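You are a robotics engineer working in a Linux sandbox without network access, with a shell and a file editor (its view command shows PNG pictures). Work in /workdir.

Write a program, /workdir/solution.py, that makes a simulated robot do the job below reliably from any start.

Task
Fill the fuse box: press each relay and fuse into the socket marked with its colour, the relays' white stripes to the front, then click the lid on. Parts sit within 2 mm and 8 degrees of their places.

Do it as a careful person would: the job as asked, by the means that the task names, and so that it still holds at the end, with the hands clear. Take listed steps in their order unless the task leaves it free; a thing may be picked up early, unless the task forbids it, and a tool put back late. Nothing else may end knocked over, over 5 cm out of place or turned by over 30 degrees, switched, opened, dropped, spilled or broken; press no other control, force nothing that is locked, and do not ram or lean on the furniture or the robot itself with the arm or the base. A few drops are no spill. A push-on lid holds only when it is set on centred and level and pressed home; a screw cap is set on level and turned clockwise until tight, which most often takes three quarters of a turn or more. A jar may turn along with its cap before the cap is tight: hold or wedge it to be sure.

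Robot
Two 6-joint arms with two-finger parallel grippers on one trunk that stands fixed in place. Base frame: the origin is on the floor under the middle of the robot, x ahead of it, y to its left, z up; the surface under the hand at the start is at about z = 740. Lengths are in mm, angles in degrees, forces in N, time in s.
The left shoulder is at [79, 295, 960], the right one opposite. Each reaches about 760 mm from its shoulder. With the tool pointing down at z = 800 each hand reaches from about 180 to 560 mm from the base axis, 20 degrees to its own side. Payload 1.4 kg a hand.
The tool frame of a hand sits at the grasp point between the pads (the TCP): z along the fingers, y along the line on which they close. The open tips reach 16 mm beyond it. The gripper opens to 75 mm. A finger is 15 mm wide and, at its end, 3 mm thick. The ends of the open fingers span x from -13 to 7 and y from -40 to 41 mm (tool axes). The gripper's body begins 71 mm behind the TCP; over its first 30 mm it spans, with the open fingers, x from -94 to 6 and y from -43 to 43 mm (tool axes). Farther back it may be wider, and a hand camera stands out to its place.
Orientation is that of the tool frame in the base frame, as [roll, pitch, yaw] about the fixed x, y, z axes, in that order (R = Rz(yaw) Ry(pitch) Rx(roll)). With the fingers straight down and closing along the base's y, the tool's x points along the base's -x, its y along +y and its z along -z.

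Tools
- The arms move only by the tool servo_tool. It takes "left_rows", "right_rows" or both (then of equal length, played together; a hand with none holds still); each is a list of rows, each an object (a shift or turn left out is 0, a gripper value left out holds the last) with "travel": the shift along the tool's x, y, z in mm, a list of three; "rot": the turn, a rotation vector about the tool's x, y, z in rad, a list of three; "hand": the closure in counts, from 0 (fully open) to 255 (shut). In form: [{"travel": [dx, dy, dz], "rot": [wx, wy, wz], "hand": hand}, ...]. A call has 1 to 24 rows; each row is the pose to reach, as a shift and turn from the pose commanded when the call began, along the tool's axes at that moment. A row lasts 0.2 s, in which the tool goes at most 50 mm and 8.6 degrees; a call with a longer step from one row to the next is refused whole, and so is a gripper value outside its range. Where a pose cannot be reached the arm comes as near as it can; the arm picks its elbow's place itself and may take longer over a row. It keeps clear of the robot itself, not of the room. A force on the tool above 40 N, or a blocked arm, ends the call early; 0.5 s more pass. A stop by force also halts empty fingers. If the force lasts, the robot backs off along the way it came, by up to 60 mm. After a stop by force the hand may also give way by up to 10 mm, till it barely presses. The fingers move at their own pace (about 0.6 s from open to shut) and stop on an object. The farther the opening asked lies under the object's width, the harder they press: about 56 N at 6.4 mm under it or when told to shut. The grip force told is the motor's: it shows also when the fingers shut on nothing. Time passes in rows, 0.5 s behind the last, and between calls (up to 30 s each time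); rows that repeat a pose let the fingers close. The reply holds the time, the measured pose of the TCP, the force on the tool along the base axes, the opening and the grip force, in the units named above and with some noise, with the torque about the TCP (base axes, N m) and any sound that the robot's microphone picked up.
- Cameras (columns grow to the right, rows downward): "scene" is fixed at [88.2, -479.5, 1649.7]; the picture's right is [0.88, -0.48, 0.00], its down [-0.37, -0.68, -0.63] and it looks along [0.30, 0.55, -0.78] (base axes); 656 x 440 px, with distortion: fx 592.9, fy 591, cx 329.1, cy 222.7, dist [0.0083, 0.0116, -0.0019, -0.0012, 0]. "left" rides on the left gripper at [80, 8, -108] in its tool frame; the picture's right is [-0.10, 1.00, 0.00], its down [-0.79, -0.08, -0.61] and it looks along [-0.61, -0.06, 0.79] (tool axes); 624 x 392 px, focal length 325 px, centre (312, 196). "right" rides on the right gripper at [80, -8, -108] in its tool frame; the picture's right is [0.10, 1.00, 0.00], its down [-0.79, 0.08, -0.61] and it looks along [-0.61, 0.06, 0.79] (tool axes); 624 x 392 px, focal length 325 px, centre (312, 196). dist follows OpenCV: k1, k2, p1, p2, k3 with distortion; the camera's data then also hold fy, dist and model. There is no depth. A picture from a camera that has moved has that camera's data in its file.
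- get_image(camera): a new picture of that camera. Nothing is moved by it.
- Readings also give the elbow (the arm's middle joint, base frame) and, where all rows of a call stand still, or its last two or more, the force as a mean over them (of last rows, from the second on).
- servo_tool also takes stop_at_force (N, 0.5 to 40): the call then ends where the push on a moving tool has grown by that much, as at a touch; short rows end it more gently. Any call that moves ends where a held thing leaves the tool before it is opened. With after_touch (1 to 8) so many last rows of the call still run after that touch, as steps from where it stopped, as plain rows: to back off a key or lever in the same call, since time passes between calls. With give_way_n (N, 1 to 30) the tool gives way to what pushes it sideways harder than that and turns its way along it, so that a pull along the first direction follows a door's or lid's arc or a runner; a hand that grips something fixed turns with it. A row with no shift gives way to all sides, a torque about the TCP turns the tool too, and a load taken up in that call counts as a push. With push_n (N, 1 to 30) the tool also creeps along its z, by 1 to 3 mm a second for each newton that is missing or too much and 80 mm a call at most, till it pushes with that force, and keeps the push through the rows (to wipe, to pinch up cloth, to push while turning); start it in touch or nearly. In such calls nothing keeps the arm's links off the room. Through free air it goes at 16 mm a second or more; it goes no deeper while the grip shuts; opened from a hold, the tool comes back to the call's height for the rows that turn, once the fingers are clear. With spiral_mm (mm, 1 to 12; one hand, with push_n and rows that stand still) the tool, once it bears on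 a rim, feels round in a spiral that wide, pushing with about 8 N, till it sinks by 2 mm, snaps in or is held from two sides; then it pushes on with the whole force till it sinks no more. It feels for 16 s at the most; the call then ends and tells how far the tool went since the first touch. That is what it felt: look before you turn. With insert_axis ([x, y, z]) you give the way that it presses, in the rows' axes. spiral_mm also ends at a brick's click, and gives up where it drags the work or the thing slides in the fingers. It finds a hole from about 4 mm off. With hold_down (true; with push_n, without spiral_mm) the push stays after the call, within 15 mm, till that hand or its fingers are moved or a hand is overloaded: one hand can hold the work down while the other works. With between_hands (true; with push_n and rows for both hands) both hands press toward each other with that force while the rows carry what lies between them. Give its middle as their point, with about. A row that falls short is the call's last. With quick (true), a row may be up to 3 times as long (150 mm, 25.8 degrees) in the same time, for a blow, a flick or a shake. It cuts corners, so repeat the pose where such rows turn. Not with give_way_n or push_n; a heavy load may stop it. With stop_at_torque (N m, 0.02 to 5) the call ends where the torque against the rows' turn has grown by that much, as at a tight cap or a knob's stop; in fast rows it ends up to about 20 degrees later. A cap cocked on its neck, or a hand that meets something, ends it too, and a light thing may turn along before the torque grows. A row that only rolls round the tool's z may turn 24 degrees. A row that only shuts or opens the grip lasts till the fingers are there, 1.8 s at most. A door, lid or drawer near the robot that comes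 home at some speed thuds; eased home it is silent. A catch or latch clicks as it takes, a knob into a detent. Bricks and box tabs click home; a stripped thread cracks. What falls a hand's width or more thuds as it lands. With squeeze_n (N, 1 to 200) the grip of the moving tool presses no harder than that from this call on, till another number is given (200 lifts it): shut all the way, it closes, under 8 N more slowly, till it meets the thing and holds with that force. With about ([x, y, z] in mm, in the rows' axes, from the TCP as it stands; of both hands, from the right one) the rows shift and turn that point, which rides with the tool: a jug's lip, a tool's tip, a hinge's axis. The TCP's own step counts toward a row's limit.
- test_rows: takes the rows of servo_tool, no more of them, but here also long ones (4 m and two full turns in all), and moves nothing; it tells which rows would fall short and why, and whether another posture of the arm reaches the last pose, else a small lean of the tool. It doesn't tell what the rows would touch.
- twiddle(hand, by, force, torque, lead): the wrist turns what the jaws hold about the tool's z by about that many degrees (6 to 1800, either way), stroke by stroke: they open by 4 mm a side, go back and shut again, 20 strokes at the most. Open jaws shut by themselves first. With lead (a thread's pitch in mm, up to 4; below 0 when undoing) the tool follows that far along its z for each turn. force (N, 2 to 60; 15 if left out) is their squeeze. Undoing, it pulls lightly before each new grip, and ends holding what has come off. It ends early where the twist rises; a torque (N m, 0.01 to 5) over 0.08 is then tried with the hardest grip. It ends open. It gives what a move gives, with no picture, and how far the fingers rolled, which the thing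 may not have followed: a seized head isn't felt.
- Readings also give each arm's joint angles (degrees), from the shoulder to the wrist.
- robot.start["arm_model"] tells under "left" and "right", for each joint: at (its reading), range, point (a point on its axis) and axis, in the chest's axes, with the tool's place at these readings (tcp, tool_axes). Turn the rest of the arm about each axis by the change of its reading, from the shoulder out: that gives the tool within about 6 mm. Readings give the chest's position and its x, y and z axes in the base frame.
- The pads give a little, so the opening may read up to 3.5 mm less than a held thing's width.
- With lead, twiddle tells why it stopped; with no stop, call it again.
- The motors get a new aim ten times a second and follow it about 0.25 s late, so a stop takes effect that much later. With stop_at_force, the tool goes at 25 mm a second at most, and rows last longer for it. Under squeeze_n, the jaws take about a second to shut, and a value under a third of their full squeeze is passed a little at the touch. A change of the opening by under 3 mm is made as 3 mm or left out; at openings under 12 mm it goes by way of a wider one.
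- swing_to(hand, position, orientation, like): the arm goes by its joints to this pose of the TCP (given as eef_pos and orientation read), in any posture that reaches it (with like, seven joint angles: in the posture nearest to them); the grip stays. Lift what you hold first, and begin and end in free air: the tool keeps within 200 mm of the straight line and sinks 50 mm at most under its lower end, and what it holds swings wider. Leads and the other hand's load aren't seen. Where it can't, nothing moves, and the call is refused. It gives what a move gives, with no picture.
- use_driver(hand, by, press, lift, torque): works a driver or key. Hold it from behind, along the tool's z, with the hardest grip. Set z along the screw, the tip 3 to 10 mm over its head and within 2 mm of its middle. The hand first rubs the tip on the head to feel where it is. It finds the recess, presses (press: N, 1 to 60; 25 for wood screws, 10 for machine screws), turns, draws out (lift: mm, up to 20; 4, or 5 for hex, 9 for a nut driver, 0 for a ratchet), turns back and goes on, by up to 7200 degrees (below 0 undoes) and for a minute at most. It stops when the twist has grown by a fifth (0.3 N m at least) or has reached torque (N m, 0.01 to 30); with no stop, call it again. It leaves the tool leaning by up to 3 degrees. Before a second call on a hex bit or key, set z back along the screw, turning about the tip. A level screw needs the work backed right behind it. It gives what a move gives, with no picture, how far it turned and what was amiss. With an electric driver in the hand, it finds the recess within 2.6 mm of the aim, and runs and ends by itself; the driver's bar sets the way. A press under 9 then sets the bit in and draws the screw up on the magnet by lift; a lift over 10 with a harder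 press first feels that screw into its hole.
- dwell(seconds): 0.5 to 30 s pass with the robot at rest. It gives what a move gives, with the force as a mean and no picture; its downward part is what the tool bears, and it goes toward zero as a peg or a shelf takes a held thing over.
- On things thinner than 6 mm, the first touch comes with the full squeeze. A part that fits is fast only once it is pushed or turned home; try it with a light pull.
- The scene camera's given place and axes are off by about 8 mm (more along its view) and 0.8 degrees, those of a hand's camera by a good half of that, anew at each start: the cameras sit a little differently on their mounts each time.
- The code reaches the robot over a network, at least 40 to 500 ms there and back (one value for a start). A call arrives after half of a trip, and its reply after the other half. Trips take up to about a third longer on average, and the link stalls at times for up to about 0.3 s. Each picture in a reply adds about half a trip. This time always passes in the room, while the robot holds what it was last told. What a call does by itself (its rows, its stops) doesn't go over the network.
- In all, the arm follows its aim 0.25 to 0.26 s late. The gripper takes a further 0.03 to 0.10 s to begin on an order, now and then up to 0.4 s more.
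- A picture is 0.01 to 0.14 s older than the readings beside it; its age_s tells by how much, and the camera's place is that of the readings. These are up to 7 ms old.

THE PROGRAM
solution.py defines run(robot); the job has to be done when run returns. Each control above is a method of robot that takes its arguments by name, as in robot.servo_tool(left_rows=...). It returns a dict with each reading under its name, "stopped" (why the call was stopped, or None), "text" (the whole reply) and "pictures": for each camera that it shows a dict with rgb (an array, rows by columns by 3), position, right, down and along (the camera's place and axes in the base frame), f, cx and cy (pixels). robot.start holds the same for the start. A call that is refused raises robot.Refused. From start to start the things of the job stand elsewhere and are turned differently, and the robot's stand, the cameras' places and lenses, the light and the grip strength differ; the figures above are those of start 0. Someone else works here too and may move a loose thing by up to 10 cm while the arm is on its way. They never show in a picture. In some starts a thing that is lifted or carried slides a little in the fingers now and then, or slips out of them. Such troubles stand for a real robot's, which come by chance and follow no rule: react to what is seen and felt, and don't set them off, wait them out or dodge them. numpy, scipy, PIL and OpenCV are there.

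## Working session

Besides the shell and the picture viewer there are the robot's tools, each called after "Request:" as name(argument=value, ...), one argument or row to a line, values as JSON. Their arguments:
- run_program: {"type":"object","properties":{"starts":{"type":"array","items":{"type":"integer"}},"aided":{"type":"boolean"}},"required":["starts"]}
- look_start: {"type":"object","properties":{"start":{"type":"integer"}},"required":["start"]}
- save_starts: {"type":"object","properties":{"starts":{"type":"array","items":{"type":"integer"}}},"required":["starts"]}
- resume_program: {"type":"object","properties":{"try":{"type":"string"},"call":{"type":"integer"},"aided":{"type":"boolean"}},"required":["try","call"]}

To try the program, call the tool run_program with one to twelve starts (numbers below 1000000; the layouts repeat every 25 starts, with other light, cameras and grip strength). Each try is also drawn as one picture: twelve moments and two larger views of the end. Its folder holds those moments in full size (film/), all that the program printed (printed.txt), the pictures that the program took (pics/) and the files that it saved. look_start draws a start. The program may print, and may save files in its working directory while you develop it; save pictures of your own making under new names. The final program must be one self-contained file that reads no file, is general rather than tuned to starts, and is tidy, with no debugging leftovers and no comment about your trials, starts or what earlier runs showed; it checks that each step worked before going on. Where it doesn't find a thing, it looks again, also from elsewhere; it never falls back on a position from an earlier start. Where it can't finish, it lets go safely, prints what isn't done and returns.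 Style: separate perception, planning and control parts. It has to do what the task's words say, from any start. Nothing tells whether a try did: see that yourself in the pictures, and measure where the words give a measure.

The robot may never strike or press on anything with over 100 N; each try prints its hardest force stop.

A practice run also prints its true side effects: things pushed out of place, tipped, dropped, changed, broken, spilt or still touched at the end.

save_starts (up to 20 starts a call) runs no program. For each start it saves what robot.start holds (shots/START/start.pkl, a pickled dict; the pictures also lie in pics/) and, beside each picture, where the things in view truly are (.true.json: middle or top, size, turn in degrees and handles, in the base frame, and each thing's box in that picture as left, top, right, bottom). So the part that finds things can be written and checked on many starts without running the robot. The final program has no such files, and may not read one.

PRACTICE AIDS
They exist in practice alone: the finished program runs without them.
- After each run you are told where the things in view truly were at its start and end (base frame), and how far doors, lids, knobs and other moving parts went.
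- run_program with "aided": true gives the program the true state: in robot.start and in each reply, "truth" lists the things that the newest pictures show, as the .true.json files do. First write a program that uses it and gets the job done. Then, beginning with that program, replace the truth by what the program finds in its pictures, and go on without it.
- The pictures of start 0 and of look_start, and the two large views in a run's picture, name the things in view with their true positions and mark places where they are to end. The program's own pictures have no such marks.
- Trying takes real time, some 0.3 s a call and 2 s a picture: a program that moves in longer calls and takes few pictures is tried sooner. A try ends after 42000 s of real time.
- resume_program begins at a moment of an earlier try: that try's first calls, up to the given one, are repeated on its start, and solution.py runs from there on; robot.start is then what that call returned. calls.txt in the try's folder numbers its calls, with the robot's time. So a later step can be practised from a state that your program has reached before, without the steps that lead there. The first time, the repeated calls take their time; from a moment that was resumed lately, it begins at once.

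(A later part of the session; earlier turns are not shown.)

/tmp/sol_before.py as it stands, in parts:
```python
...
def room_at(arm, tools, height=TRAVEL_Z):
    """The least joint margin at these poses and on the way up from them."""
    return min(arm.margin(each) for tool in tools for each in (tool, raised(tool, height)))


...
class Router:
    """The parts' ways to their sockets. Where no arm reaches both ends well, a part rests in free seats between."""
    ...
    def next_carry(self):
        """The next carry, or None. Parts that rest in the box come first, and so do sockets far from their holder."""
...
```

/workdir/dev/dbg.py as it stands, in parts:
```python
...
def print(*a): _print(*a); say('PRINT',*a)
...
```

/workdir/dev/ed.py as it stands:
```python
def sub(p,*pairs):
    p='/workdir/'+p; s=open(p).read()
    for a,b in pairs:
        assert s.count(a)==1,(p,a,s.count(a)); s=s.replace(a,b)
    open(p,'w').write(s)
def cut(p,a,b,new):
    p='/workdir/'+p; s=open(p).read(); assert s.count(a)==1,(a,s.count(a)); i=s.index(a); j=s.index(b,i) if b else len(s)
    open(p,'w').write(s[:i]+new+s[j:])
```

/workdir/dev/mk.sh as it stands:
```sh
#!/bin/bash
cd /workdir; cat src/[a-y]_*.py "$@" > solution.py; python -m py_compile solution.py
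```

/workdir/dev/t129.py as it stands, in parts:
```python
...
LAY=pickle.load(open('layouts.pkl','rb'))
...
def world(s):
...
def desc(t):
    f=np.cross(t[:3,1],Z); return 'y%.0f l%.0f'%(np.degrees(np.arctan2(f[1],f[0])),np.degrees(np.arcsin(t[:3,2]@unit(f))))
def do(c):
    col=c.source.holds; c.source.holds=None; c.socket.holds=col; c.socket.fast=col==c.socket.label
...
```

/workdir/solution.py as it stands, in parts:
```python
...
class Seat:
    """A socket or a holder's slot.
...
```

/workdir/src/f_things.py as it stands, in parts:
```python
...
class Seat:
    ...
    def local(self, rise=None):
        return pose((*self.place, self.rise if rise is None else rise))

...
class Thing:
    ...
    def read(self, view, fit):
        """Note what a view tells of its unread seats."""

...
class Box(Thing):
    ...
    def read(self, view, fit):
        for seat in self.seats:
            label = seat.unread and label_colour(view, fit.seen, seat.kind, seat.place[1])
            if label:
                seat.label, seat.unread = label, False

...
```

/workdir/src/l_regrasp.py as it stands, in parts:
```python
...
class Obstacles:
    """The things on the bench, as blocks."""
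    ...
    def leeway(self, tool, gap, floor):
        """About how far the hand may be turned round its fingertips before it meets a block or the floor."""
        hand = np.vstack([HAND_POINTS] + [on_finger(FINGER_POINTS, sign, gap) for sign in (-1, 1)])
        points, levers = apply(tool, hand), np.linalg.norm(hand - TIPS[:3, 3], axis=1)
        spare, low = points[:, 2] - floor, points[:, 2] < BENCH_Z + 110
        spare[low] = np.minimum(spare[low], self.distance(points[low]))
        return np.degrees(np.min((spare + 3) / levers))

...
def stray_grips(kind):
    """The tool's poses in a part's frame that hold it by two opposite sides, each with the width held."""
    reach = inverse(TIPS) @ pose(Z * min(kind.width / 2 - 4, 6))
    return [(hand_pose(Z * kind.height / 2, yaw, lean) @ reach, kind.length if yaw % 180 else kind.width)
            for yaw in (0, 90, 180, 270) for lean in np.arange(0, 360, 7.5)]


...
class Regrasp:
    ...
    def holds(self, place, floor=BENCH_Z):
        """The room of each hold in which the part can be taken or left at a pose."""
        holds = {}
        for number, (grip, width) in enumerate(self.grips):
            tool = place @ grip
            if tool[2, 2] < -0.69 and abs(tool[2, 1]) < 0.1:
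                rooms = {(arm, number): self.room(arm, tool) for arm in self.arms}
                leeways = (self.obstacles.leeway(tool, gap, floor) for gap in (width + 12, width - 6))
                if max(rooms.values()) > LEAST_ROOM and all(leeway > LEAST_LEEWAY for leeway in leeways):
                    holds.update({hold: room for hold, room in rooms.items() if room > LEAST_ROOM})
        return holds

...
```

```bash
cd /workdir && python - <<'EOF'
exec(open('dev/ed.py').read())
sub('src/l_regrasp.py',('tool[2, 2] < -0.69','tool[2, 2] < -0.6'))
EOF
cd dev; cat > t132.py <<'EOF'
from t129 import *
for s in (0,1,2,5,6,7):
  for k in (1,3,8):
    arms,box,hs,lid=world(s); n=0
    while c:=Router(arms,box,hs).next_carry():
        if c.source.kind is Fuse and c.source.thing is not box:
            n+=1
            if n==k: colour=c.source.holds; c.source.holds=None; break
        do(c)
    ob=Obstacles([box,*hs,lid]); out=[]
    for e in box.seats+hs[1].seats:
        if e.kind is Fuse and not e.holds:
            for grip,width in stray_grips(Fuse):
                T=e.thing.latest@e.local(-2)@grip
                if width==30 and -0.72<T[2,2]<-0.6:
                    rm,side=max((room_at(a,[T]),a.side[0]) for a in arms); lw=min(ob.leeway(T,g,740) for g in (24,42))
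                    if rm>3 and lw>2 and desc(T).split()[1] in ('l-45','l52','l53'): out.append('%s%s %s %s r%.0f w%.0f'%('b' if e.label else 's',str(e).split()[2],side,desc(T),rm,lw))
    print(s,k,'; '.join(out),flush=True)
EOF
python t132.py
```

```text
0 1 b1 l y90 l-45 r24 w7; b1 l y-90 l52 r15 w10; b2 l y90 l-45 r29 w6; b2 l y-90 l52 r21 w9; b3 r y90 l52 r21 w3; b3 l y90 l-45 r35 w5; b3 l y-90 l52 r28 w9; b4 r y90 l52 r43 w3; b4 l y90 l-45 r30 w6; b4 l y-90 l52 r34 w9; b5 r y90 l52 r47 w9; b5 l y-90 l52 r36 w3; b6 r y90 l52 r46 w9; b6 l y-90 l52 r37 w3; b7 r y90 l52 r44 w7; b7 l y-90 l52 r38 w3; b8 l y-90 l52 r39 w3
0 3 b3 r y90 l52 r21 w3; b3 l y-90 l52 r28 w9; b4 r y90 l52 r43 w3; b4 l y-90 l52 r34 w9; b5 r y90 l52 r47 w9; b5 l y-90 l52 r36 w3; b6 r y90 l52 r46 w9; b7 r y90 l52 r44 w9; b8 r y90 l52 r43 w10; b8 l y-90 l52 r39 w3; s5 r y91 l52 r36 w3; s8 r y91 l52 r8 w11; s8 r y-89 l-45 r11 w11
0 8 b7 r y90 l52 r44 w9; s1 r y91 l52 r36 w3; s1 r y-89 l-45 r24 w3; s2 r y91 l52 r31 w11; s2 l y-89 l52 r40 w4; s2 r y-89 l-45 r33 w7; s3 r y91 l52 r21 w11; s3 l y-89 l52 r16 w11; s3 r y-89 l-45 r32 w10; s4 r y91 l52 r11 w11; s4 r y91 l-45 r7 w3; s4 r y-89 l-45 r23 w11; s5 r y91 l52 r36 w3; s5 r y-89 l-45 r25 w3; s6 r y91 l52 r28 w11; s6 r y-89 l-45 r29 w7; s7 r y91 l52 r18 w11; s7 r y-89 l-45 r21 w10; s8 r y91 l52 r8 w11; s8 r y-89 l-45 r11 w11
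1 1 b1 r y90 l52 r48 w3; b1 l y-90 l52 r36 w10; b2 r y90 l52 r46 w3; b2 l y-90 l52 r37 w9; b3 r y90 l52 r45 w3; b3 l y90 l-45 r15 w7; b3 l y-90 l52 r38 w9; b4 r y90 l52 r43 w3; b4 l y90 l-45 r10 w7; b4 l y-90 l52 r39 w9; b5 r y90 l52 r41 w6; b5 l y-90 l52 r41 w3; b6 l y-90 l52 r42 w3; b6 r y-90 l-45 r7 w4; b7 r y90 l52 r39 w3; b7 l y-90 l52 r44 w3; b7 r y-90 l-45 r12 w4; b8 r y90 l52 r37 w5; b8 l y-90 l52 r45 w3
1 3 b3 r y90 l52 r45 w3; b3 l y-90 l52 r38 w9; b4 r y90 l52 r43 w3; b4 l y-90 l52 r39 w9; b5 r y90 l52 r41 w9; b5 l y-90 l52 r41 w3; b6 r y90 l52 r40 w9; b6 r y-90 l-45 r7 w8; b7 r y90 l52 r39 w3; b7 r y-90 l-45 r12 w8; b8 r y90 l52 r37 w5; b8 l y-90 l52 r45 w3; s5 r y83 l52 r29 w3
1 8 b8 r y90 l52 r37 w10; b8 r y-90 l-45 r17 w10; s1 r y83 l52 r36 w3; s1 r y-97 l-45 r23 w3; s2 r y83 l52 r33 w11; s2 r y-97 l-45 r31 w7; s3 r y83 l52 r24 w11; s3 r y-97 l-45 r29 w10; s4 r y83 l52 r15 w11; s4 r y-97 l-45 r20 w11; s5 r y83 l52 r29 w3; s5 r y-97 l-45 r23 w3; s6 r y83 l52 r21 w11; s6 r y-97 l-45 r22 w7; s7 r y83 l52 r11 w11; s7 r y-97 l-45 r13 w10
2 1 b1 r y90 l52 r18 w3; b1 l y90 l-45 r34 w3; b1 l y-90 l52 r27 w13; b2 r y90 l52 r42 w3; b2 l y-90 l52 r34 w9; b3 r y90 l52 r48 w3; b3 l y90 l-45 r25 w7; b3 l y-90 l52 r36 w9; b4 r y90 l52 r46 w3; b4 l y90 l-45 r20 w7; b4 l y-90 l52 r37 w9; b5 r y90 l52 r44 w8; b5 l y-90 l52 r38 w3; b6 r y90 l52 r43 w2; b6 l y-90 l52 r39 w3; b7 r y90 l52 r41 w7; b7 l y-90 l52 r41 w3; b8 r y90 l52 r40 w10; b8 l y-90 l52 r42 w3; b8 r y-90 l-45 r8 w4; s6 r y76 l52 r39 w11
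2 3 b2 l y-90 l52 r34 w9; b3 r y90 l52 r48 w3; b3 l y-90 l52 r36 w9; b4 r y90 l52 r46 w3; b4 l y-90 l52 r37 w9; b5 r y90 l52 r44 w9; b5 l y-90 l52 r38 w3; b6 r y90 l52 r43 w9; b8 r y90 l52 r40 w10; b8 l y-90 l52 r42 w3; b8 r y-90 l-45 r8 w10; s6 r y76 l52 r39 w11
2 8 b8 r y90 l52 r40 w10; b8 r y-90 l-45 r8 w10; s1 r y76 l52 r44 w3; s2 r y76 l52 r40 w11; s2 l y-104 l52 r44 w3; s2 r y-104 l-45 r9 w7; s3 r y76 l52 r37 w11; s3 l y-104 l52 r24 w7; s3 r y-104 l-45 r21 w10; s4 r y76 l52 r35 w11; s4 r y76 l-45 r4 w3; s4 r y-104 l-45 r34 w11; s5 r y76 l52 r42 w3; s6 r y76 l52 r39 w11; s6 r y-104 l-45 r12 w7; s7 r y76 l52 r37 w11; s7 r y-104 l-45 r22 w10; s8 r y76 l52 r34 w11; s8 r y-104 l-45 r33 w11
5 1 b1 r y90 l52 r44 w3; b1 l y-90 l52 r35 w6; b2 r y90 l52 r47 w3; b2 l y-90 l52 r36 w6; b3 r y90 l52 r46 w3; b3 l y90 l-45 r19 w4; b3 l y-90 l52 r37 w5; b4 r y90 l52 r44 w3; b4 l y90 l-45 r13 w7; b4 l y-90 l52 r38 w8; b5 r y90 l52 r42 w9; b5 l y-90 l52 r40 w3; b6 r y90 l52 r41 w9; b6 l y-90 l52 r41 w3; b6 r y-90 l-45 r4 w8; b7 r y90 l52 r39 w9; b7 l y-90 l52 r43 w3; b7 r y-90 l-45 r9 w11; b8 r y90 l52 r38 w17; b8 l y-90 l52 r44 w3; b8 r y-90 l-45 r14 w15; s5 l y67 l-45 r3 w3
5 3 b3 r y90 l52 r46 w3; b3 l y-90 l52 r37 w5; b4 r y90 l52 r44 w3; b4 l y-90 l52 r38 w8; b5 r y90 l52 r42 w9; b5 l y-90 l52 r40 w3; b6 r y90 l52 r41 w9; b6 r y-90 l-45 r4 w8; b7 r y90 l52 r39 w9; b7 r y-90 l-45 r9 w11; b8 r y90 l52 r38 w17; b8 l y-90 l52 r44 w3; b8 r y-90 l-45 r14 w15; s2 r y67 l52 r22 w11; s2 l y-113 l52 r9 w11; s5 r y67 l52 r37 w3; s5 l y67 l-45 r3 w3; s8 r y67 l52 r18 w11; s8 r y-113 l-45 r45 w11
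5 8 b6 r y90 l52 r41 w9; b7 r y90 l52 r39 w9; b7 r y-90 l-45 r9 w2; s1 r y67 l52 r23 w3; s1 l y-113 l52 r30 w11; s1 r y-113 l-45 r5 w3; s2 r y67 l52 r22 w11; s2 l y-113 l52 r9 w11; s2 r y-113 l-45 r21 w7; s3 r y67 l52 r24 w11; s3 r y67 l-45 r10 w7; s3 r y-113 l-45 r28 w10; s4 r y67 l52 r15 w11; s4 r y67 l-45 r17 w3; s4 r y-113 l-45 r34 w11; s5 r y67 l52 r37 w3; s7 r y67 l52 r33 w11; s7 r y-113 l-45 r36 w10; s8 r y67 l52 r18 w11; s8 r y-113 l-45 r45 w11
6 1 b1 r y90 l52 r48 w3; b1 l y90 l-45 r28 w4; b1 l y-90 l52 r36 w13; b2 r y90 l52 r47 w3; b2 l y90 l-45 r23 w3; b2 l y-90 l52 r37 w9; b3 r y90 l52 r45 w3; b3 l y90 l-45 r17 w4; b3 l y-90 l52 r37 w9; b4 r y90 l52 r44 w3; b4 l y90 l-45 r12 w7; b4 l y-90 l52 r39 w9; b5 r y90 l52 r42 w9; b5 l y-90 l52 r40 w3; b6 r y90 l52 r40 w9; b6 l y-90 l52 r42 w3; b6 r y-90 l-45 r5 w8; b7 r y90 l52 r39 w9; b7 l y-90 l52 r43 w3; b7 r y-90 l-45 r10 w11; b8 r y90 l52 r38 w17; b8 l y-90 l52 r45 w3; b8 r y-90 l-45 r16 w17; s6 r y80 l52 r36 w11; s6 l y-100 l52 r24 w11
6 3 b3 r y90 l52 r45 w3; b3 l y-90 l52 r37 w9; b4 r y90 l52 r44 w3; b4 l y-90 l52 r39 w9; b5 r y90 l52 r42 w9; b5 l y-90 l52 r40 w3; b6 r y90 l52 r40 w9; b6 r y-90 l-45 r5 w8; b7 r y90 l52 r39 w9; b7 r y-90 l-45 r10 w11; b8 r y90 l52 r38 w17; b8 l y-90 l52 r45 w3; b8 r y-90 l-45 r16 w17; s2 r y80 l52 r27 w11; s2 l y-100 l52 r29 w11; s6 r y80 l52 r36 w11; s6 l y-100 l52 r24 w11; s8 r y80 l52 r13 w11; s8 r y-100 l-45 r42 w11
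6 8 b6 r y90 l52 r40 w9; b7 r y90 l52 r39 w9; b7 r y-90 l-45 r10 w2; s1 r y80 l52 r27 w3; s1 l y-100 l52 r49 w11; s1 r y-100 l-45 r11 w3; s2 r y80 l52 r27 w11; s2 r y80 l-45 r4 w10; s2 l y-100 l52 r29 w11; s2 r y-100 l-45 r27 w7; s3 r y80 l52 r28 w11; s3 r y80 l-45 r12 w7; s3 l y-100 l52 r6 w11; s3 r y-100 l-45 r34 w10; s4 r y80 l52 r10 w11; s4 r y-100 l-45 r40 w11; s6 r y80 l52 r36 w11; s6 l y-100 l52 r24 w11; s6 r y-100 l-45 r27 w7; s7 r y80 l52 r28 w11; s7 r y-100 l-45 r40 w10; s8 r y80 l52 r13 w11; s8 r y-100 l-45 r42 w11
7 1 b1 r y90 l52 r48 w3; b1 l y90 l-45 r29 w8; b1 l y-90 l52 r36 w10; b2 r y90 l52 r47 w3; b2 l y90 l-45 r23 w8; b2 l y-90 l52 r36 w9; b3 r y90 l52 r45 w3; b3 l y90 l-45 r18 w8; b3 l y-90 l52 r37 w9; b4 r y90 l52 r44 w3; b4 l y90 l-45 r12 w7; b4 l y-90 l52 r39 w9; b5 r y90 l52 r42 w9; b5 l y-90 l52 r40 w3; b6 r y90 l52 r41 w9; b6 l y-90 l52 r41 w3; b6 r y-90 l-45 r5 w8; b7 r y90 l52 r39 w7; b7 l y-90 l52 r43 w3; b7 r y-90 l-45 r10 w11; b8 l y-90 l52 r45 w3; b8 r y-90 l-45 r15 w4
7 3 b2 r y90 l52 r47 w3; b2 l y90 l-45 r23 w2; b2 l y-90 l52 r36 w9; b3 r y90 l52 r45 w3; b3 l y-90 l52 r37 w9; b4 r y90 l52 r44 w3; b4 l y-90 l52 r39 w9; b5 r y90 l52 r42 w9; b5 l y-90 l52 r40 w3; b7 r y90 l52 r39 w9; b7 l y-90 l52 r43 w3; b7 r y-90 l-45 r10 w11; b8 r y90 l52 r38 w10; b8 l y-90 l52 r45 w3; b8 r y-90 l-45 r15 w10; s2 r y73 l52 r36 w11
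7 8 b8 r y90 l52 r38 w10; b8 r y-90 l-45 r15 w10; s1 r y73 l52 r37 w3; s1 r y-107 l-45 r19 w3; s2 r y73 l52 r36 w11; s2 r y-107 l-45 r28 w7; s3 r y73 l52 r27 w11; s3 r y-107 l-45 r38 w10; s4 r y73 l52 r15 w11; s4 r y73 l-45 r9 w3; s4 r y-107 l-45 r34 w11; s5 r y73 l52 r37 w3; s5 r y-107 l-45 r20 w3; s6 r y73 l52 r36 w11; s6 r y-107 l-45 r28 w7; s7 r y73 l52 r27 w11; s7 r y-107 l-45 r34 w10; s8 r y73 l52 r17 w11; s8 r y-107 l-45 r26 w11
```

```bash
cd /workdir && cat > dev/z_fuses.py <<'EOF'

# experiment: fuses only
_takes=Seat.takes
Seat.takes=lambda s,src: s.kind is Fuse and _takes(s,src)
LAY.update(left=4,chance=0.6)
MOST_STEPS=45
EOF
dev/mk.sh dev/dbg.py dev/z_lay.py dev/z_fuses.py
(cd dev; nohup python t129.py 0 3 8 > /tmp/s0.txt 2>&1 &)
```

```text
(no output)
```

Request:
run_program(
  starts=[152,149,153,151],
  aided=true,
)

```text
start 152: the program ran to its end; ended at 1467 s after 552 calls; force stops 0; side effects: fuse3 is still touched; picture: runs/053_start152/film.png
truly, at the start (base frame, mm): grey relay middle [348.0, 370.0, 767.0], turned -102.0 degrees; black relay middle [336.0, 313.0, 767.0], turned -102.0 degrees; purple relay middle [411.0, 386.0, 767.0], turned -102.0 degrees; black relay middle [398.0, 329.0, 767.0], turned -102.0 degrees; grey relay middle [360.0, 426.0, 767.0], turned -102.0 degrees; orange fuse middle [467.0, -116.0, 765.0], turned -104.0 degrees; yellow fuse middle [411.0, -102.0, 765.0], turned -104.0 degrees; blue fuse middle [434.0, -250.0, 765.0], turned -104.0 degrees; green fuse middle [389.0, -192.0, 765.0], turned -104.0 degrees; red fuse middle [445.0, -205.0, 765.0], turned -104.0 degrees; yellow fuse middle [400.0, -147.0, 765.0], turned -104.0 degrees; orange fuse middle [456.0, -161.0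, 765.0], turned -104.0 degrees; green fuse middle [378.0, -236.0, 765.0], turned -104.0 degrees; fuse box lid middle [620.0, 403.0, 773.0], turned -97.0 degrees; relay holder middle [376.0, 364.0, 750.0], turned -102.0 degrees; fuse holder middle [422.0, -176.0, 750.0], turned -104.0 degrees
truly, at the end (base frame, mm): grey relay middle [348.0, 370.0, 767.0], turned -102.0 degrees; purple relay middle [411.0, 386.0, 767.0], turned -102.0 degrees; black relay middle [398.0, 329.0, 767.0], turned -102.0 degrees; grey relay middle [360.0, 426.0, 767.0], turned -102.0 degrees; orange fuse middle [467.0, -117.0, 765.0], turned -104.0 degrees; yellow fuse middle [498.0, 146.0, 781.0], turned -90.0 degrees; blue fuse middle [498.0, 116.0, 781.0], turned -90.0 degrees; green fuse middle [364.0, -287.0, 833.0], turned 80.0 degrees; red fuse middle [445.0, -206.0, 765.0], turned -104.0 degrees; yellow fuse middle [400.0, -148.0, 765.0], turned -104.0 degrees; orange fuse middle [498.0, 177.0, 781.0], turned -90.0 degrees; green fuse middle [378.0, -237.0, 765.0], turned -104.0 degrees; fuse box lid middle [620.0, 403.0, 773.0], turned -97.0 degrees; fuse holder middle [422.0, -177.0, 750.0], turned -104.0 degrees; scrap tray middle [405.0, -720.0, 754.0], turned -90.0 degrees
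Setback: the blue fuse doesn't go into fuse place 4 of the fuse box.
Setback: the blue fuse doesn't go into fuse place 3 of the fuse box.
Setback: the green fuse doesn't go into fuse place 4 of the fuse box.
Setback: the green fuse doesn't go into fuse place 3 of the fuse holder.
Setback: the left hand was stopped on its way.
Setback: the left hand was stopped on its way.
Setback: the left hand was stopped on its way.
Setback: the left hand was stopped on its way.
Setback: the left hand was stopped on its way.
Setback: the left hand was stopped on its way.
Setback: the left hand was stopped on its way.
Setback: the left hand was stopped on its way.
Setback: the left hand was stopped on its way.
Setback: the left hand was stopped on its way.
Setback: the left hand was stopped on its way.
Setback: the left hand was stopped on its way.
Not done: relay place 1 of the fuse box isn't filled; relay place 2 of the fuse box isn't filled; relay place 3 of the fuse box isn't filled; relay place 4 of the fuse box isn't filled; relay place 5 of the fuse box isn't filled; fuse place 4 of the fuse box isn't filled; fuse place 5 of the fuse box isn't filled; fuse place 6 of the fuse box isn't filled; fuse place 7 of the fuse box isn't filled; fuse place 8 of the fuse box isn't filled; the lid isn't on.

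start 149: the program ran to its end; ended at 810 s after 352 calls; force stops 0; side effects: none; picture: runs/053_start149/film.png
truly, at the start (base frame, mm): grey relay middle [416.0, 278.0, 767.0], turned -67.0 degrees; black relay middle [439.0, 225.0, 767.0], turned -67.0 degrees; purple relay middle [458.0, 328.0, 767.0], turned -67.0 degrees; black relay middle [481.0, 275.0, 767.0], turned -67.0 degrees; grey relay middle [393.0, 331.0, 767.0], turned -67.0 degrees; orange fuse middle [515.0, -178.0, 765.0], turned -63.0 degrees; yellow fuse middle [464.0, -205.0, 765.0], turned -63.0 degrees; blue fuse middle [579.0, -301.0, 765.0], turned -63.0 degrees; green fuse middle [506.0, -287.0, 765.0], turned -63.0 degrees; red fuse middle [558.0, -260.0, 765.0], turned -63.0 degrees; yellow fuse middle [485.0, -246.0, 765.0], turned -63.0 degrees; orange fuse middle [536.0, -219.0, 765.0], turned -63.0 degrees; green fuse middle [527.0, -328.0, 765.0], turned -63.0 degrees; fuse box lid middle [613.0, 371.0, 773.0], turned -85.0 degrees; relay holder middle [442.0, 290.0, 750.0], turned -67.0 degrees; scrap tray middle [405.0, -770.0, 754.0], turned -90.0 degrees
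truly, at the end (base frame, mm): grey relay middle [416.0, 278.0, 767.0], turned -67.0 degrees; black relay middle [439.0, 225.0, 767.0], turned -67.0 degrees; purple relay middle [458.0, 328.0, 767.0], turned -67.0 degrees; black relay middle [481.0, 275.0, 767.0], turned -67.0 degrees; grey relay middle [393.0, 331.0, 767.0], turned -67.0 degrees; orange fuse middle [498.0, 127.0, 781.0], turned -90.0 degrees; yellow fuse middle [498.0, 96.0, 781.0], turned -90.0 degrees; blue fuse middle [498.0, 66.0, 781.0], turned 90.0 degrees; green fuse middle [498.0, 35.0, 781.0], turned -90.0 degrees; red fuse middle [498.0, 5.0, 781.0], turned -90.0 degrees; yellow fuse middle [498.0, -26.0, 781.0], turned -90.0 degrees; orange fuse middle [498.0, -56.0, 781.0], turned -90.0 degrees; green fuse middle [498.0, -87.0, 781.0], turned 90.0 degrees; fuse box lid middle [613.0, 371.0, 773.0], turned -85.0 degrees; relay holder middle [442.0, 290.0, 750.0], turned -67.0 degrees; fuse holder middle [520.0, -252.0, 750.0], turned -63.0 degrees
Setback: the fingers missed the green fuse.
Not done: relay place 1 of the fuse box isn't filled; relay place 2 of the fuse box isn't filled; relay place 3 of the fuse box isn't filled; relay place 4 of the fuse box isn't filled; relay place 5 of the fuse box isn't filled; the lid isn't on.

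start 153: the program ran to its end; ended at 1991 s after 834 calls; force stops 2, the hardest at 47 N; side effects: none; picture: runs/053_start153/film.png
truly, at the start (base frame, mm): grey relay middle [326.0, 277.0, 767.0], turned -69.0 degrees; black relay middle [346.0, 223.0, 767.0], turned -69.0 degrees; purple relay middle [369.0, 325.0, 767.0], turned -69.0 degrees; black relay middle [390.0, 271.0, 767.0], turned -69.0 degrees; grey relay middle [305.0, 331.0, 767.0], turned -69.0 degrees; orange fuse middle [364.0, -85.0, 765.0], turned -68.0 degrees; yellow fuse middle [310.0, -107.0, 765.0], turned -68.0 degrees; blue fuse middle [416.0, -214.0, 765.0], turned -68.0 degrees; green fuse middle [345.0, -192.0, 765.0], turned -68.0 degrees; red fuse middle [398.0, -171.0, 765.0], turned -68.0 degrees; yellow fuse middle [327.0, -150.0, 765.0], turned -68.0 degrees; orange fuse middle [381.0, -128.0, 765.0], turned -68.0 degrees; green fuse middle [362.0, -235.0, 765.0], turned -68.0 degrees; fuse box lid middle [561.0, 395.0, 773.0], turned -69.0 degrees; fuse holder middle [363.0, -160.0, 750.0], turned -68.0 degrees; relay holder middle [353.0, 287.0, 750.0], turned -69.0 degrees
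truly, at the end (base frame, mm): grey relay middle [326.0, 277.0, 767.0], turned -69.0 degrees; black relay middle [347.0, 223.0, 767.0], turned -69.0 degrees; purple relay middle [370.0, 325.0, 767.0], turned -69.0 degrees; black relay middle [393.0, 273.0, 767.0], turned -68.0 degrees; grey relay middle [305.0, 331.0, 767.0], turned -69.0 degrees; orange fuse middle [498.0, 177.0, 781.0], turned 90.0 degrees; yellow fuse middle [498.0, 146.0, 781.0], turned -90.0 degrees; blue fuse middle [498.0, 116.0, 781.0], turned 90.0 degrees; green fuse middle [498.0, 85.0, 781.0], turned -90.0 degrees; red fuse middle [498.0, 55.0, 781.0], turned -90.0 degrees; yellow fuse middle [498.0, 24.0, 781.0], turned -90.0 degrees; orange fuse middle [498.0, -6.0, 781.0], turned -90.0 degrees; green fuse middle [498.0, -37.0, 781.0], turned -90.0 degrees; fuse box lid middle [567.0, 395.0, 773.0], turned -68.0 degrees; relay holder middle [353.0, 288.0, 750.0], turned -69.0 degrees; fuse holder middle [361.0, -160.0, 750.0], turned -68.0 degrees
Setback: the orange fuse isn't where it was.
Setback: the orange fuse isn't where it was.
Setback: the fingers missed the orange fuse.
Setback: the yellow fuse doesn't go into fuse place 3 of the fuse box.
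Setback: the yellow fuse doesn't go into fuse place 4 of the fuse box.
Not done: relay place 1 of the fuse box isn't filled; relay place 2 of the fuse box isn't filled; relay place 3 of the fuse box isn't filled; relay place 4 of the fuse box isn't filled; relay place 5 of the fuse box isn't filled; the lid isn't on.

start 151: the program ran to its end; ended at 1593 s after 573 calls; force stops 1, the hardest at 48 N; side effects: none; picture: runs/053_start151/film.png
truly, at the start (base frame, mm): grey relay middle [409.0, 232.0, 767.0], turned -52.0 degrees; black relay middle [444.0, 186.0, 767.0], turned -52.0 degrees; purple relay middle [436.0, 291.0, 767.0], turned -52.0 degrees; black relay middle [472.0, 245.0, 767.0], turned -52.0 degrees; grey relay middle [373.0, 278.0, 767.0], turned -52.0 degrees; orange fuse middle [590.0, -174.0, 765.0], turned -97.0 degrees; yellow fuse middle [532.0, -167.0, 765.0], turned -97.0 degrees; blue fuse middle [573.0, -311.0, 765.0], turned -97.0 degrees; green fuse middle [521.0, -259.0, 765.0], turned -97.0 degrees; red fuse middle [578.0, -266.0, 765.0], turned -97.0 degrees; yellow fuse middle [527.0, -213.0, 765.0], turned -97.0 degrees; orange fuse middle [584.0, -220.0, 765.0], turned -97.0 degrees; green fuse middle [515.0, -304.0, 765.0], turned -97.0 degrees; fuse box lid middle [609.0, 353.0, 773.0], turned -93.0 degrees; relay holder middle [431.0, 250.0, 750.0], turned -52.0 degrees; scrap tray middle [405.0, -770.0, 754.0], turned -90.0 degrees
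truly, at the end (base frame, mm): grey relay middle [410.0, 234.0, 767.0], turned -51.0 degrees; black relay middle [444.0, 186.0, 767.0], turned -52.0 degrees; purple relay middle [436.0, 291.0, 767.0], turned -52.0 degrees; black relay middle [472.0, 245.0, 767.0], turned -52.0 degrees; grey relay middle [373.0, 278.0, 767.0], turned -52.0 degrees; orange fuse middle [498.0, 127.0, 781.0], turned -90.0 degrees; yellow fuse middle [498.0, 96.0, 781.0], turned -90.0 degrees; blue fuse middle [498.0, 66.0, 781.0], turned -90.0 degrees; green fuse middle [498.0, 35.0, 781.0], turned 90.0 degrees; red fuse middle [351.0, 2.0, 744.0], turned -90.0 degrees; orange fuse middle [584.0, -220.0, 765.0], turned -97.0 degrees; green fuse middle [515.0, -304.0, 765.0], turned -97.0 degrees; fuse box lid middle [609.0, 353.0, 773.0], turned -93.0 degrees; relay holder middle [431.0, 250.0, 750.0], turned -52.0 degrees; fuse holder middle [553.0, -239.0, 750.0], turned -97.0 degrees; scrap tray middle [405.0, -770.0, 754.0], turned -90.0 degrees
Setback: the blue fuse slipped out of the fingers.
Setback: the blue fuse doesn't go into fuse place 3 of the fuse box.
Setback: the green fuse isn't where it was.
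Setback: the red fuse has moved.
Setback: the yellow fuse doesn't go into fuse place 1 of the fuse holder.
Not done: relay place 1 of the fuse box isn't filled; relay place 2 of the fuse box isn't filled; relay place 3 of the fuse box isn't filled; relay place 4 of the fuse box isn't filled; relay place 5 of the fuse box isn't filled; fuse place 5 of the fuse box isn't filled; fuse place 6 of the fuse box isn't filled; fuse place 7 of the fuse box isn't filled; fuse place 8 of the fuse box isn't filled; the lid isn't on.
```

```bash
cd /workdir; python dev/t127.py 053 | cut -c1-260; cat /tmp/s0.txt
```

```text
149 117 12  left yaw -150 lean -37 -> 4 box 33.7 | hover tilt 4 felt -1.07 (2.1,-4.7,11.6) (0.9,1.2,8.9) OK
149 256 1234567  right yaw 112 lean -37 -> 3 holder 29.8 | hover tilt 8 (-1.0,1.3,7.8) OK
149 304 1234567  right yaw 121 lean -37 -> 3 holder 29.5 | (2.9,-14.7,12.8) (2.1,-13.8,12.8) (-0.3,-16.1,6.5) OK
151 137 12  left yaw -155 lean -37 -> 3 box 29.2 | (-0.8,-0.3,14.4) (-1.1,-2.6,11.4) (2.5,-2.1,14.8) (2.4,0.6,14.3) (-1.2,0.1,15.0) (-3.0,-2.3,14.8) (2.2,-1.6,14.9) (1.8,-4.0,12.8) (4.5,-3.0,11.7) (-3.0,-2.6,11.8) (0.9,-1.7,11.7) blue fuse doesn't go int
151 232 12  left yaw -118 lean -37 -> 4 box 25.8 | (1.5,-1.1,14.8) (1.9,-3.2,14.8) (0.9,-4.0,13.3) (2.2,-1.9,14.7) (0.7,2.2,7.5) OK
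151 321 123  left yaw -155 lean -37 -> 4 box 27.8 |  green fuse isn't where i
151 331 123  left yaw -153 lean -37 -> 4 box 20.6 | (1.1,-1.4,12.9) (1.5,-1.5,12.7) (1.8,-2.0,12.9) (2.4,-2.1,13.0) (2.5,-2.4,13.2) (1.5,-6.3,13.0) (2.2,-4.4,13.3) (-2.1,-6.0,11.7) (3.2,-2.0,11.9) (-0.1,-2.4,9.7) OK
151 525 1234  right yaw 86 lean -22 -> 1 holder 15.2 | hover tilt 3 (5.3,3.6,21.4) yellow fuse doesn't go i
152 84 1  left yaw -114 lean -37 -> 4 box 28.0 | hover tilt 3 felt 0.53 (0.2,1.6,9.6) OK
152 155 12  left yaw 60 lean -37 -> 4 box 29.7 | (2.7,-4.0,13.5) (3.1,-4.0,13.6) (2.7,-3.1,13.6) (3.4,-2.0,13.6) (3.2,-1.7,13.6) (-0.9,-1.6,13.7) (-0.1,-0.7,11.8) (-3.4,-0.2,12.0) (4.6,-2.5,11.8) (-4.6,-0.7,12.0) (0.5,-1.3,11.8) blue fuse doesn't go int
152 251 12  left yaw -120 lean -37 -> 3 box 31.0 | (3.9,-4.5,15.0) (3.2,-4.1,21.2) blue fuse doesn't go int
152 279 12  left yaw 99 lean -37 -> 4 box 10.4 | (0.3,-2.1,10.2) (2.8,-0.2,12.8) (2.5,-3.9,11.8) (2.3,-2.2,11.7) (1.1,-1.9,11.6) (0.1,-2.6,15.0) (2.9,-2.5,15.0) (0.1,1.9,11.4) (6.3,-2.5,14.8) (-0.1,1.0,12.2) (-0.3,1.0,9.6) OK
152 407 123  left yaw 62 lean -37 -> 4 box 24.0 | hover tilt 3 felt -0.09 (4.1,-3.7,13.4) (5.6,-2.0,11.8) (-2.1,-1.1,11.8) (0.8,-1.6,11.8) (5.0,-1.7,11.8) (-3.0,-2.4,11.8) (1.1,-1.6,11.8) green fuse doesn't go in
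152 488 123  left yaw -121 lean -37 -> 3 holder 20.0 | hover tilt 3 (2.9,-3.9,12.4) (3.8,-4.3,12.5) (-2.3,-4.2,12.2) (1.0,-3.5,12.2) (3.9,-3.1,12.3) (-8.0,5.1) (-0.1,-3.0,12.3) green fuse doesn't go in left hand was stopped on left hand was stopped on left han
153 61   left yaw -66 lean 45 -> 1 box 32.1 |  orange fuse isn't where 
153 93   left yaw -66 lean 45 -> 1 box 32.1 |  orange fuse isn't where 
153 113   left yaw -64 lean 45 -> 1 box 30.1 | hover tilt 9 felt -6.91 (-1.5,-0.4,8.5) OK
153 177   left yaw -149 lean -37 -> 3 box 32.9 | (1.5,-2.9,12.4) (0.2,-0.3,9.2) OK
153 309 16  left yaw -149 lean -37 -> 3 box 33.7 | (1.0,0.0,11.6) (0.7,-1.1,12.6) (1.7,-1.0,11.7) (3.8,-2.1,11.8) (2.4,-1.4,12.7) (-0.7,-2.6,11.7) (1.8,-2.2,11.7) (-0.1,-2.1,11.7) (5.0,-2.4,12.0) (-3.6,-2.8,11.8) (2.0,-2.5,12.0) yellow fuse doesn't go i
153 430 16  left yaw -149 lean -37 -> 4 box 31.1 | (1.1,-1.1,13.7) (2.1,-3.2,11.6) (1.3,-3.8,11.6) (4.2,-3.2,11.6) (0.8,0.1,11.6) (-3.4,-2.2,12.2) (0.1,-1.9,11.2) (0.3,-2.2,11.2) (4.6,-1.9,12.1) (-0.7,-2.8,11.2) (-0.2,-2.9,11.1) yellow fuse doesn't go i
153 524 16  right yaw 120 lean 37 -> 1 holder 2.6 | hover tilt 4 (0.7,-0.8,5.2) OK
153 614 126  left yaw -150 lean -37 -> 1 holder 28.1 | (0.7,0.5,11.3) (0.9,0.5,11.5) (-0.5,-0.8,7.7) OK
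153 701 1236  right yaw -30 lean 45 -> 3 holder 24.5 | hover tilt 4 (-0.6,-2.4,13.1) (2.5,-2.8,13.0) (-0.8,1.9,7.5) OK
0 fuse 3 box y 138 holder [ 509. -182.] 1 | restr > l y-90 l52 box4 room 34/34 lw 13 > done 13 41s
0 fuse 8 box y 138 holder [ 509. -182.] 1 | restl > l y-89 l52 slot2 room 33/40 lw 4 > done 13 35s
2 fuse 3 box y 79 holder [ 422. -176.] -14 | restr > l y-90 l52 box3 room 32/36 lw 11 > done 13 32s
2 fuse 8 box y 79 holder [ 422. -176.] -14 | restl > l y-104 l52 slot3 room 32/24 lw 7 > done 13 44s
4 fuse 3 box y 85 holder [352. -88.] 31 | restr > restl > l y-90 l52 box3 room 34/36 lw 12 > done 13 84s
4 fuse 8 box y 85 holder [352. -88.] 31 | l y-59 l52 slot2 room 34/43 lw 11 > done 13 16s
6 fuse 3 box y 34 holder [ 343. -208.] -10 | restr > restr > l y-90 l52 box3 room 33/37 lw 12 > done 13 56s
6 fuse 8 box y 34 holder [ 343. -208.] -10 | restr > l y-100 l52 slot1 room 34/49 lw 11 > done 13 28s
8 fuse 3 box y -40 holder [ 456. -298.] 4 | restl > l y-90 l52 box3 room 25/41 lw 9 > done 13 30s
8 fuse 8 box y -40 holder [ 456. -298.] 4 | restr > r y94 l-45 slot3 room 45/32 lw 5 > done 13 33s
10 fuse 3 box y 23 holder [ 346. -205.] 5 | restr > l y-90 l52 box3 room 33/38 lw 13 > done 13 28s
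10 fuse 8 box y 23 holder [ 346. -205.] 5 | restl > l y-85 l52 slot1 room 33/50 lw 11 > done 13 26s
12 fuse 3 box y 14 holder [ 415. -211.] 35 | restl > r y125 l-45 slot1 room 60/39 lw 11 > done 13 41s
12 fuse 8 box y 14 holder [ 415. -211.] 35 | restl > r y125 l-45 slot1 room 56/39 lw 11 > done 13 38s
14 fuse 3 box y -24 holder [ 517. -374.] -22 | restr > l y-90 l52 box3 room 35/40 lw 10 > done 13 54s
14 fuse 8 box y -24 holder [ 517. -374.] -22 | drag > drag > drag > drag > drag > drag > drag > LOOP 173s
16 fuse 3 box y 24 holder [ 596. -242.] 18 | restr > l y-90 l52 box3 room 31/38 lw 9 > done 13 33s
16 fuse 8 box y 24 holder [ 596. -242.] 18 | restr > r y108 l-45 slot3 room 44/24 lw 5 > done 13 42s
18 fuse 3 box y 29 holder [ 483. -301.] -37 | restl > l y-90 l52 box3 room 26/38 lw 10 > done 13 31s
18 fuse 8 box y 29 holder [ 483. -301.] -37 | drag > drag > drag > drag > drag > drag > drag > LOOP 143s
20 fuse 3 box y 0 holder [ 576. -302.] -2 | restr > l y-90 l52 box3 room 31/39 lw 10 > done 13 35s
20 fuse 8 box y 0 holder [ 576. -302.] -2 | drag > drag > drag > drag > drag > drag > drag > LOOP 176s
22 fuse 3 box y -7 holder [ 469. -354.] -26 | restr > restr > l y-90 l52 box3 room 31/39 lw 5 > done 13 59s
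22 fuse 8 box y -7 holder [ 469. -354.] -26 | drag > drag > drag > drag > drag > drag > drag > LOOP 141s
24 fuse 3 box y 21 holder [ 520. -253.] 27 | restr > l y-90 l52 box3 room 32/38 lw 10 > done 13 35s
24 fuse 8 box y 21 holder [ 520. -253.] 27 | restr > r y-63 l52 slot3 room 27/37 lw 11 > done 13 32s
```

```bash
cd /workdir && grep -E "^\[(15[5-9]|1[6-9][0-9]) " runs/053_start152/trace.txt | cut -c1-200 | head -70; grep -E "^\[(53[0-9]) " runs/053_start152/trace.txt | cut -c1-330 | head -20
```

```text
[155 374s]   identify [334.61 -21.22 740.  ] [334.77 -18.06 738.78   0.     0.   149.67]
[155 374s] STRAY blue fuse (array([334.77, -18.06, 738.78,   0.  ,   0.  , 149.67]), 'pins', array([-0.5 , -0.86, -0.  ])) [([331.0, -23.0, 744.0], -119.0, 90)]
[155 374s] REGRASP ('left', 30.0, 'yaw 60 lean -37', 'leeway 7.2', '->', 'fuse place 4 of the fuse box', '29.7')
[158 395s]   see blue fuse left [330.05 -16.03 747.96  -0.    -0.   154.36] sup 0.87 68 sag [1.44 2.45]
[158 395s]    truth stray ([331.0, -23.0, 744.0], -119.0, 90) believed [327.46 -21.43 752.46]
[160 398s]   see blue fuse left [330.65 -16.64 744.64  -0.    -0.   154.66] sup 0.88 75 sag [1.34 2.41]
[160 398s]    truth stray ([331.0, -23.0, 744.0], -119.0, 90) believed [328.08 -22.06 749.14]
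[162 402s]   took [ 0.09 -0.75  0.62 -0.4  -0.36 -0.11] gap 28.6
[166 411s]   held [-0.33  0.61  0.68 -0.55  0.91  0.02] sup 0.57 59
[166 411s]   see fuse box left [521.38  73.6  777.67   0.     0.     2.53] sup 0.89 513 sag [ 1.39 -0.44]
[168 415s]   held [-0.33  0.61  0.68 -0.55  0.91  0.02] sup 0.47 49
[168 415s]   see fuse box left [520.1   72.92 778.31  -0.    -0.     2.28] sup 0.82 382 sag [ 1.55 -0.32]
[170 423s]   held [-0.33  0.61  0.68 -0.55  0.91  0.02] sup 0.47 49
[170 423s]   inbox [-19.83  11.29  13.51  -2.24  -0.89  -0.08] F [4.7 2.3 5.9] lead [-2.41  3.58 -5.36]
[170 423s] ENTRY fuse left aimed 2 [-7.    0.11] [ 2.72 -3.95 13.51 -2.24 -0.89 -0.08]
[173 429s]   held [-0.33  0.61  0.68 -0.55  0.91  0.02] sup 0.49 51
[173 429s]   see fuse box left [520.05  72.85 777.97  -0.    -0.     2.33] sup 0.84 396 sag [ 1.57 -0.27]
[175 437s]   held [-0.33  0.61  0.68 -0.55  0.91  0.02] sup 0.44 46
[175 437s]   inbox [-19.44  11.29  13.57  -2.41  -1.1   -0.2 ] F [0.6 2.1 4.7] lead [-3.47  4.03 -5.43]
[175 437s] ENTRY fuse left aimed 2 [-8.63  2.48] [ 3.11 -3.95 13.57 -2.41 -1.1  -0.2 ]
[178 442s]   held [-0.33  0.61  0.68 -0.55  0.91  0.02] sup 0.49 51
[178 442s]   see fuse box left [520.64  72.9  778.05   0.     0.     2.32] sup 0.86 404 sag [ 1.37 -0.45]
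[181 453s]   held [-0.33  0.61  0.68 -0.55  0.91  0.02] sup 0.52 54
[181 453s]   inbox [-19.86  12.14  13.6   -1.99  -1.06  -0.21] F [1.2 3.6 7.3] lead [-3.03  4.16 -5.65]
[181 453s] ENTRY fuse left swept 1.5 [-8.    3.08] [ 2.69 -3.1  13.6  -1.99 -1.06 -0.21]
[184 458s]   held [-0.33  0.61  0.68 -0.55  0.91  0.02] sup 0.51 53
[184 458s]   see fuse box left [520.22  72.38 778.21   0.     0.     2.25] sup 0.85 406 sag [ 1.34 -0.47]
[187 471s]   held [-0.33  0.61  0.68 -0.55  0.91  0.02] sup 0.47 49
[187 471s]   inbox [-19.18  13.28  13.55  -1.86  -0.61  -0.2 ] F [-4.5  2.5  6.6] lead [-2.16  2.44 -5.46]
[187 471s] ENTRY fuse left swept 3.5 [-8.    3.08] [ 3.37 -1.96 13.55 -1.86 -0.61 -0.2 ]
[190 476s]   held [-0.33  0.61  0.68 -0.55  0.91  0.02] sup 0.49 51
[190 476s]   see fuse box left [520.71  74.32 778.19  -0.    -0.     2.38] sup 0.86 395 sag [ 1.59 -0.34]
[192 482s]   held [-0.33  0.61  0.68 -0.55  0.91  0.02] sup 0.45 47
[192 482s]   inbox [-19.36  13.51  13.56  -2.2   -0.57  -0.28] F [1.5 2.9 4.5] lead [-2.29  3.69 -5.39]
[192 482s] ENTRY fuse left aimed 3.5 [-10.     3.11] [ 3.19 -1.73 13.56 -2.2  -0.57 -0.28]
[195 488s]   held [-0.33  0.61  0.68 -0.55  0.91  0.02] sup 0.50 52
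[195 488s]   see fuse box left [520.51  72.29 778.05   0.     0.     2.24] sup 0.85 409 sag [ 1.39 -0.49]
[198 498s]   held [-0.33  0.61  0.68 -0.55  0.91  0.02] sup 0.44 46
[198 498s]   inbox [-23.41  13.69  13.67  -1.93  -0.24   0.21] F [3.2 4.2 8.2] lead [-1.64  2.38 -5.83]
[198 498s] ENTRY fuse left swept -0.5 [-8.    3.08] [-0.86 -1.55 13.67 -1.93 -0.24  0.21]
[530 1423s]   held [0. 0. 0. 0. 0. 0.] sup 0.47 49
[530 1423s]   see fuse holder left [ 420.62 -177.3   764.95   -0.     -0.    -11.41] sup 0.78 192 sag [2.71 0.38]
[530 1423s]    truth held ([385.0, -194.0, 786.0], 81.0, 4) believed [-32.5  -22.91  26.57] [ 0.14 -4.7  -0.16] []
[533 1435s]   held [0. 0. 0. 0. 0. 0.] sup 0.44 46
[533 1435s]   inbox None F [ 2.9 -2.5  3.8] lead [-0.85  4.63 -4.83]
[533 1435s] ENTRY fuse left swept -2 [-8.    5.06] None
[536 1440s]   held [0. 0. 0. 0. 0. 0.] sup 0.47 49
[536 1440s]   see fuse holder left [ 420.63 -177.64  764.76    0.      0.    -11.46] sup 0.80 200 sag [2.77 0.28]
[536 1440s]    truth held ([389.0, -195.0, 786.0], 81.0, 5) believed [-28.66 -23.41  26.5 ] [-0.3  -5.18  0.05] []
[539 1452s]   held [0. 0. 0. 0. 0. 0.] sup 0.43 45
[539 1452s]   inbox [-29.14 -26.02  12.31  -1.4   -0.96  -0.58] F [0.4 0.3 4.1] lead [-1.18  3.29 -4.73]
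[539 1452s]    truth in ([387.0, -198.0, 777.0], 80.0, 1) believed [-29.22 -25.9   17.31] [-1.4  -0.96 -0.58]
[539 1452s] ENTRY fuse left swept 1.5 [-8.    5.06] [-0.14 -3.02 12.31 -1.4  -0.96 -0.58]
```

```bash
cd /workdir && cat dev/show.py; SC=1 python dev/show.py 2 053_start152:157,159,165,167,170,173
```

```text
exec(open('/workdir/dev/lib.py').read())
ims=[];labs=[]
for a in sys.argv[2:]:
    run,ns=a.split(':'); L={e['n']:e for e in load_log(run)}
    for n in map(int,ns.split(',')):
        while L[n]['name']!='get_image': n-=1
        ims.append(list(L[n]['r']['pictures'].values())[0]['rgb'][:,:,::-1].copy()); labs.append(f'{run} {n}')
ims=[cv2.resize(i,None,fx=float(os.environ.get("SC",1)),fy=float(os.environ.get("SC",1)),interpolation=cv2.INTER_AREA) for i in ims]
montage(ims,int(sys.argv[1]),'a',labs)
```

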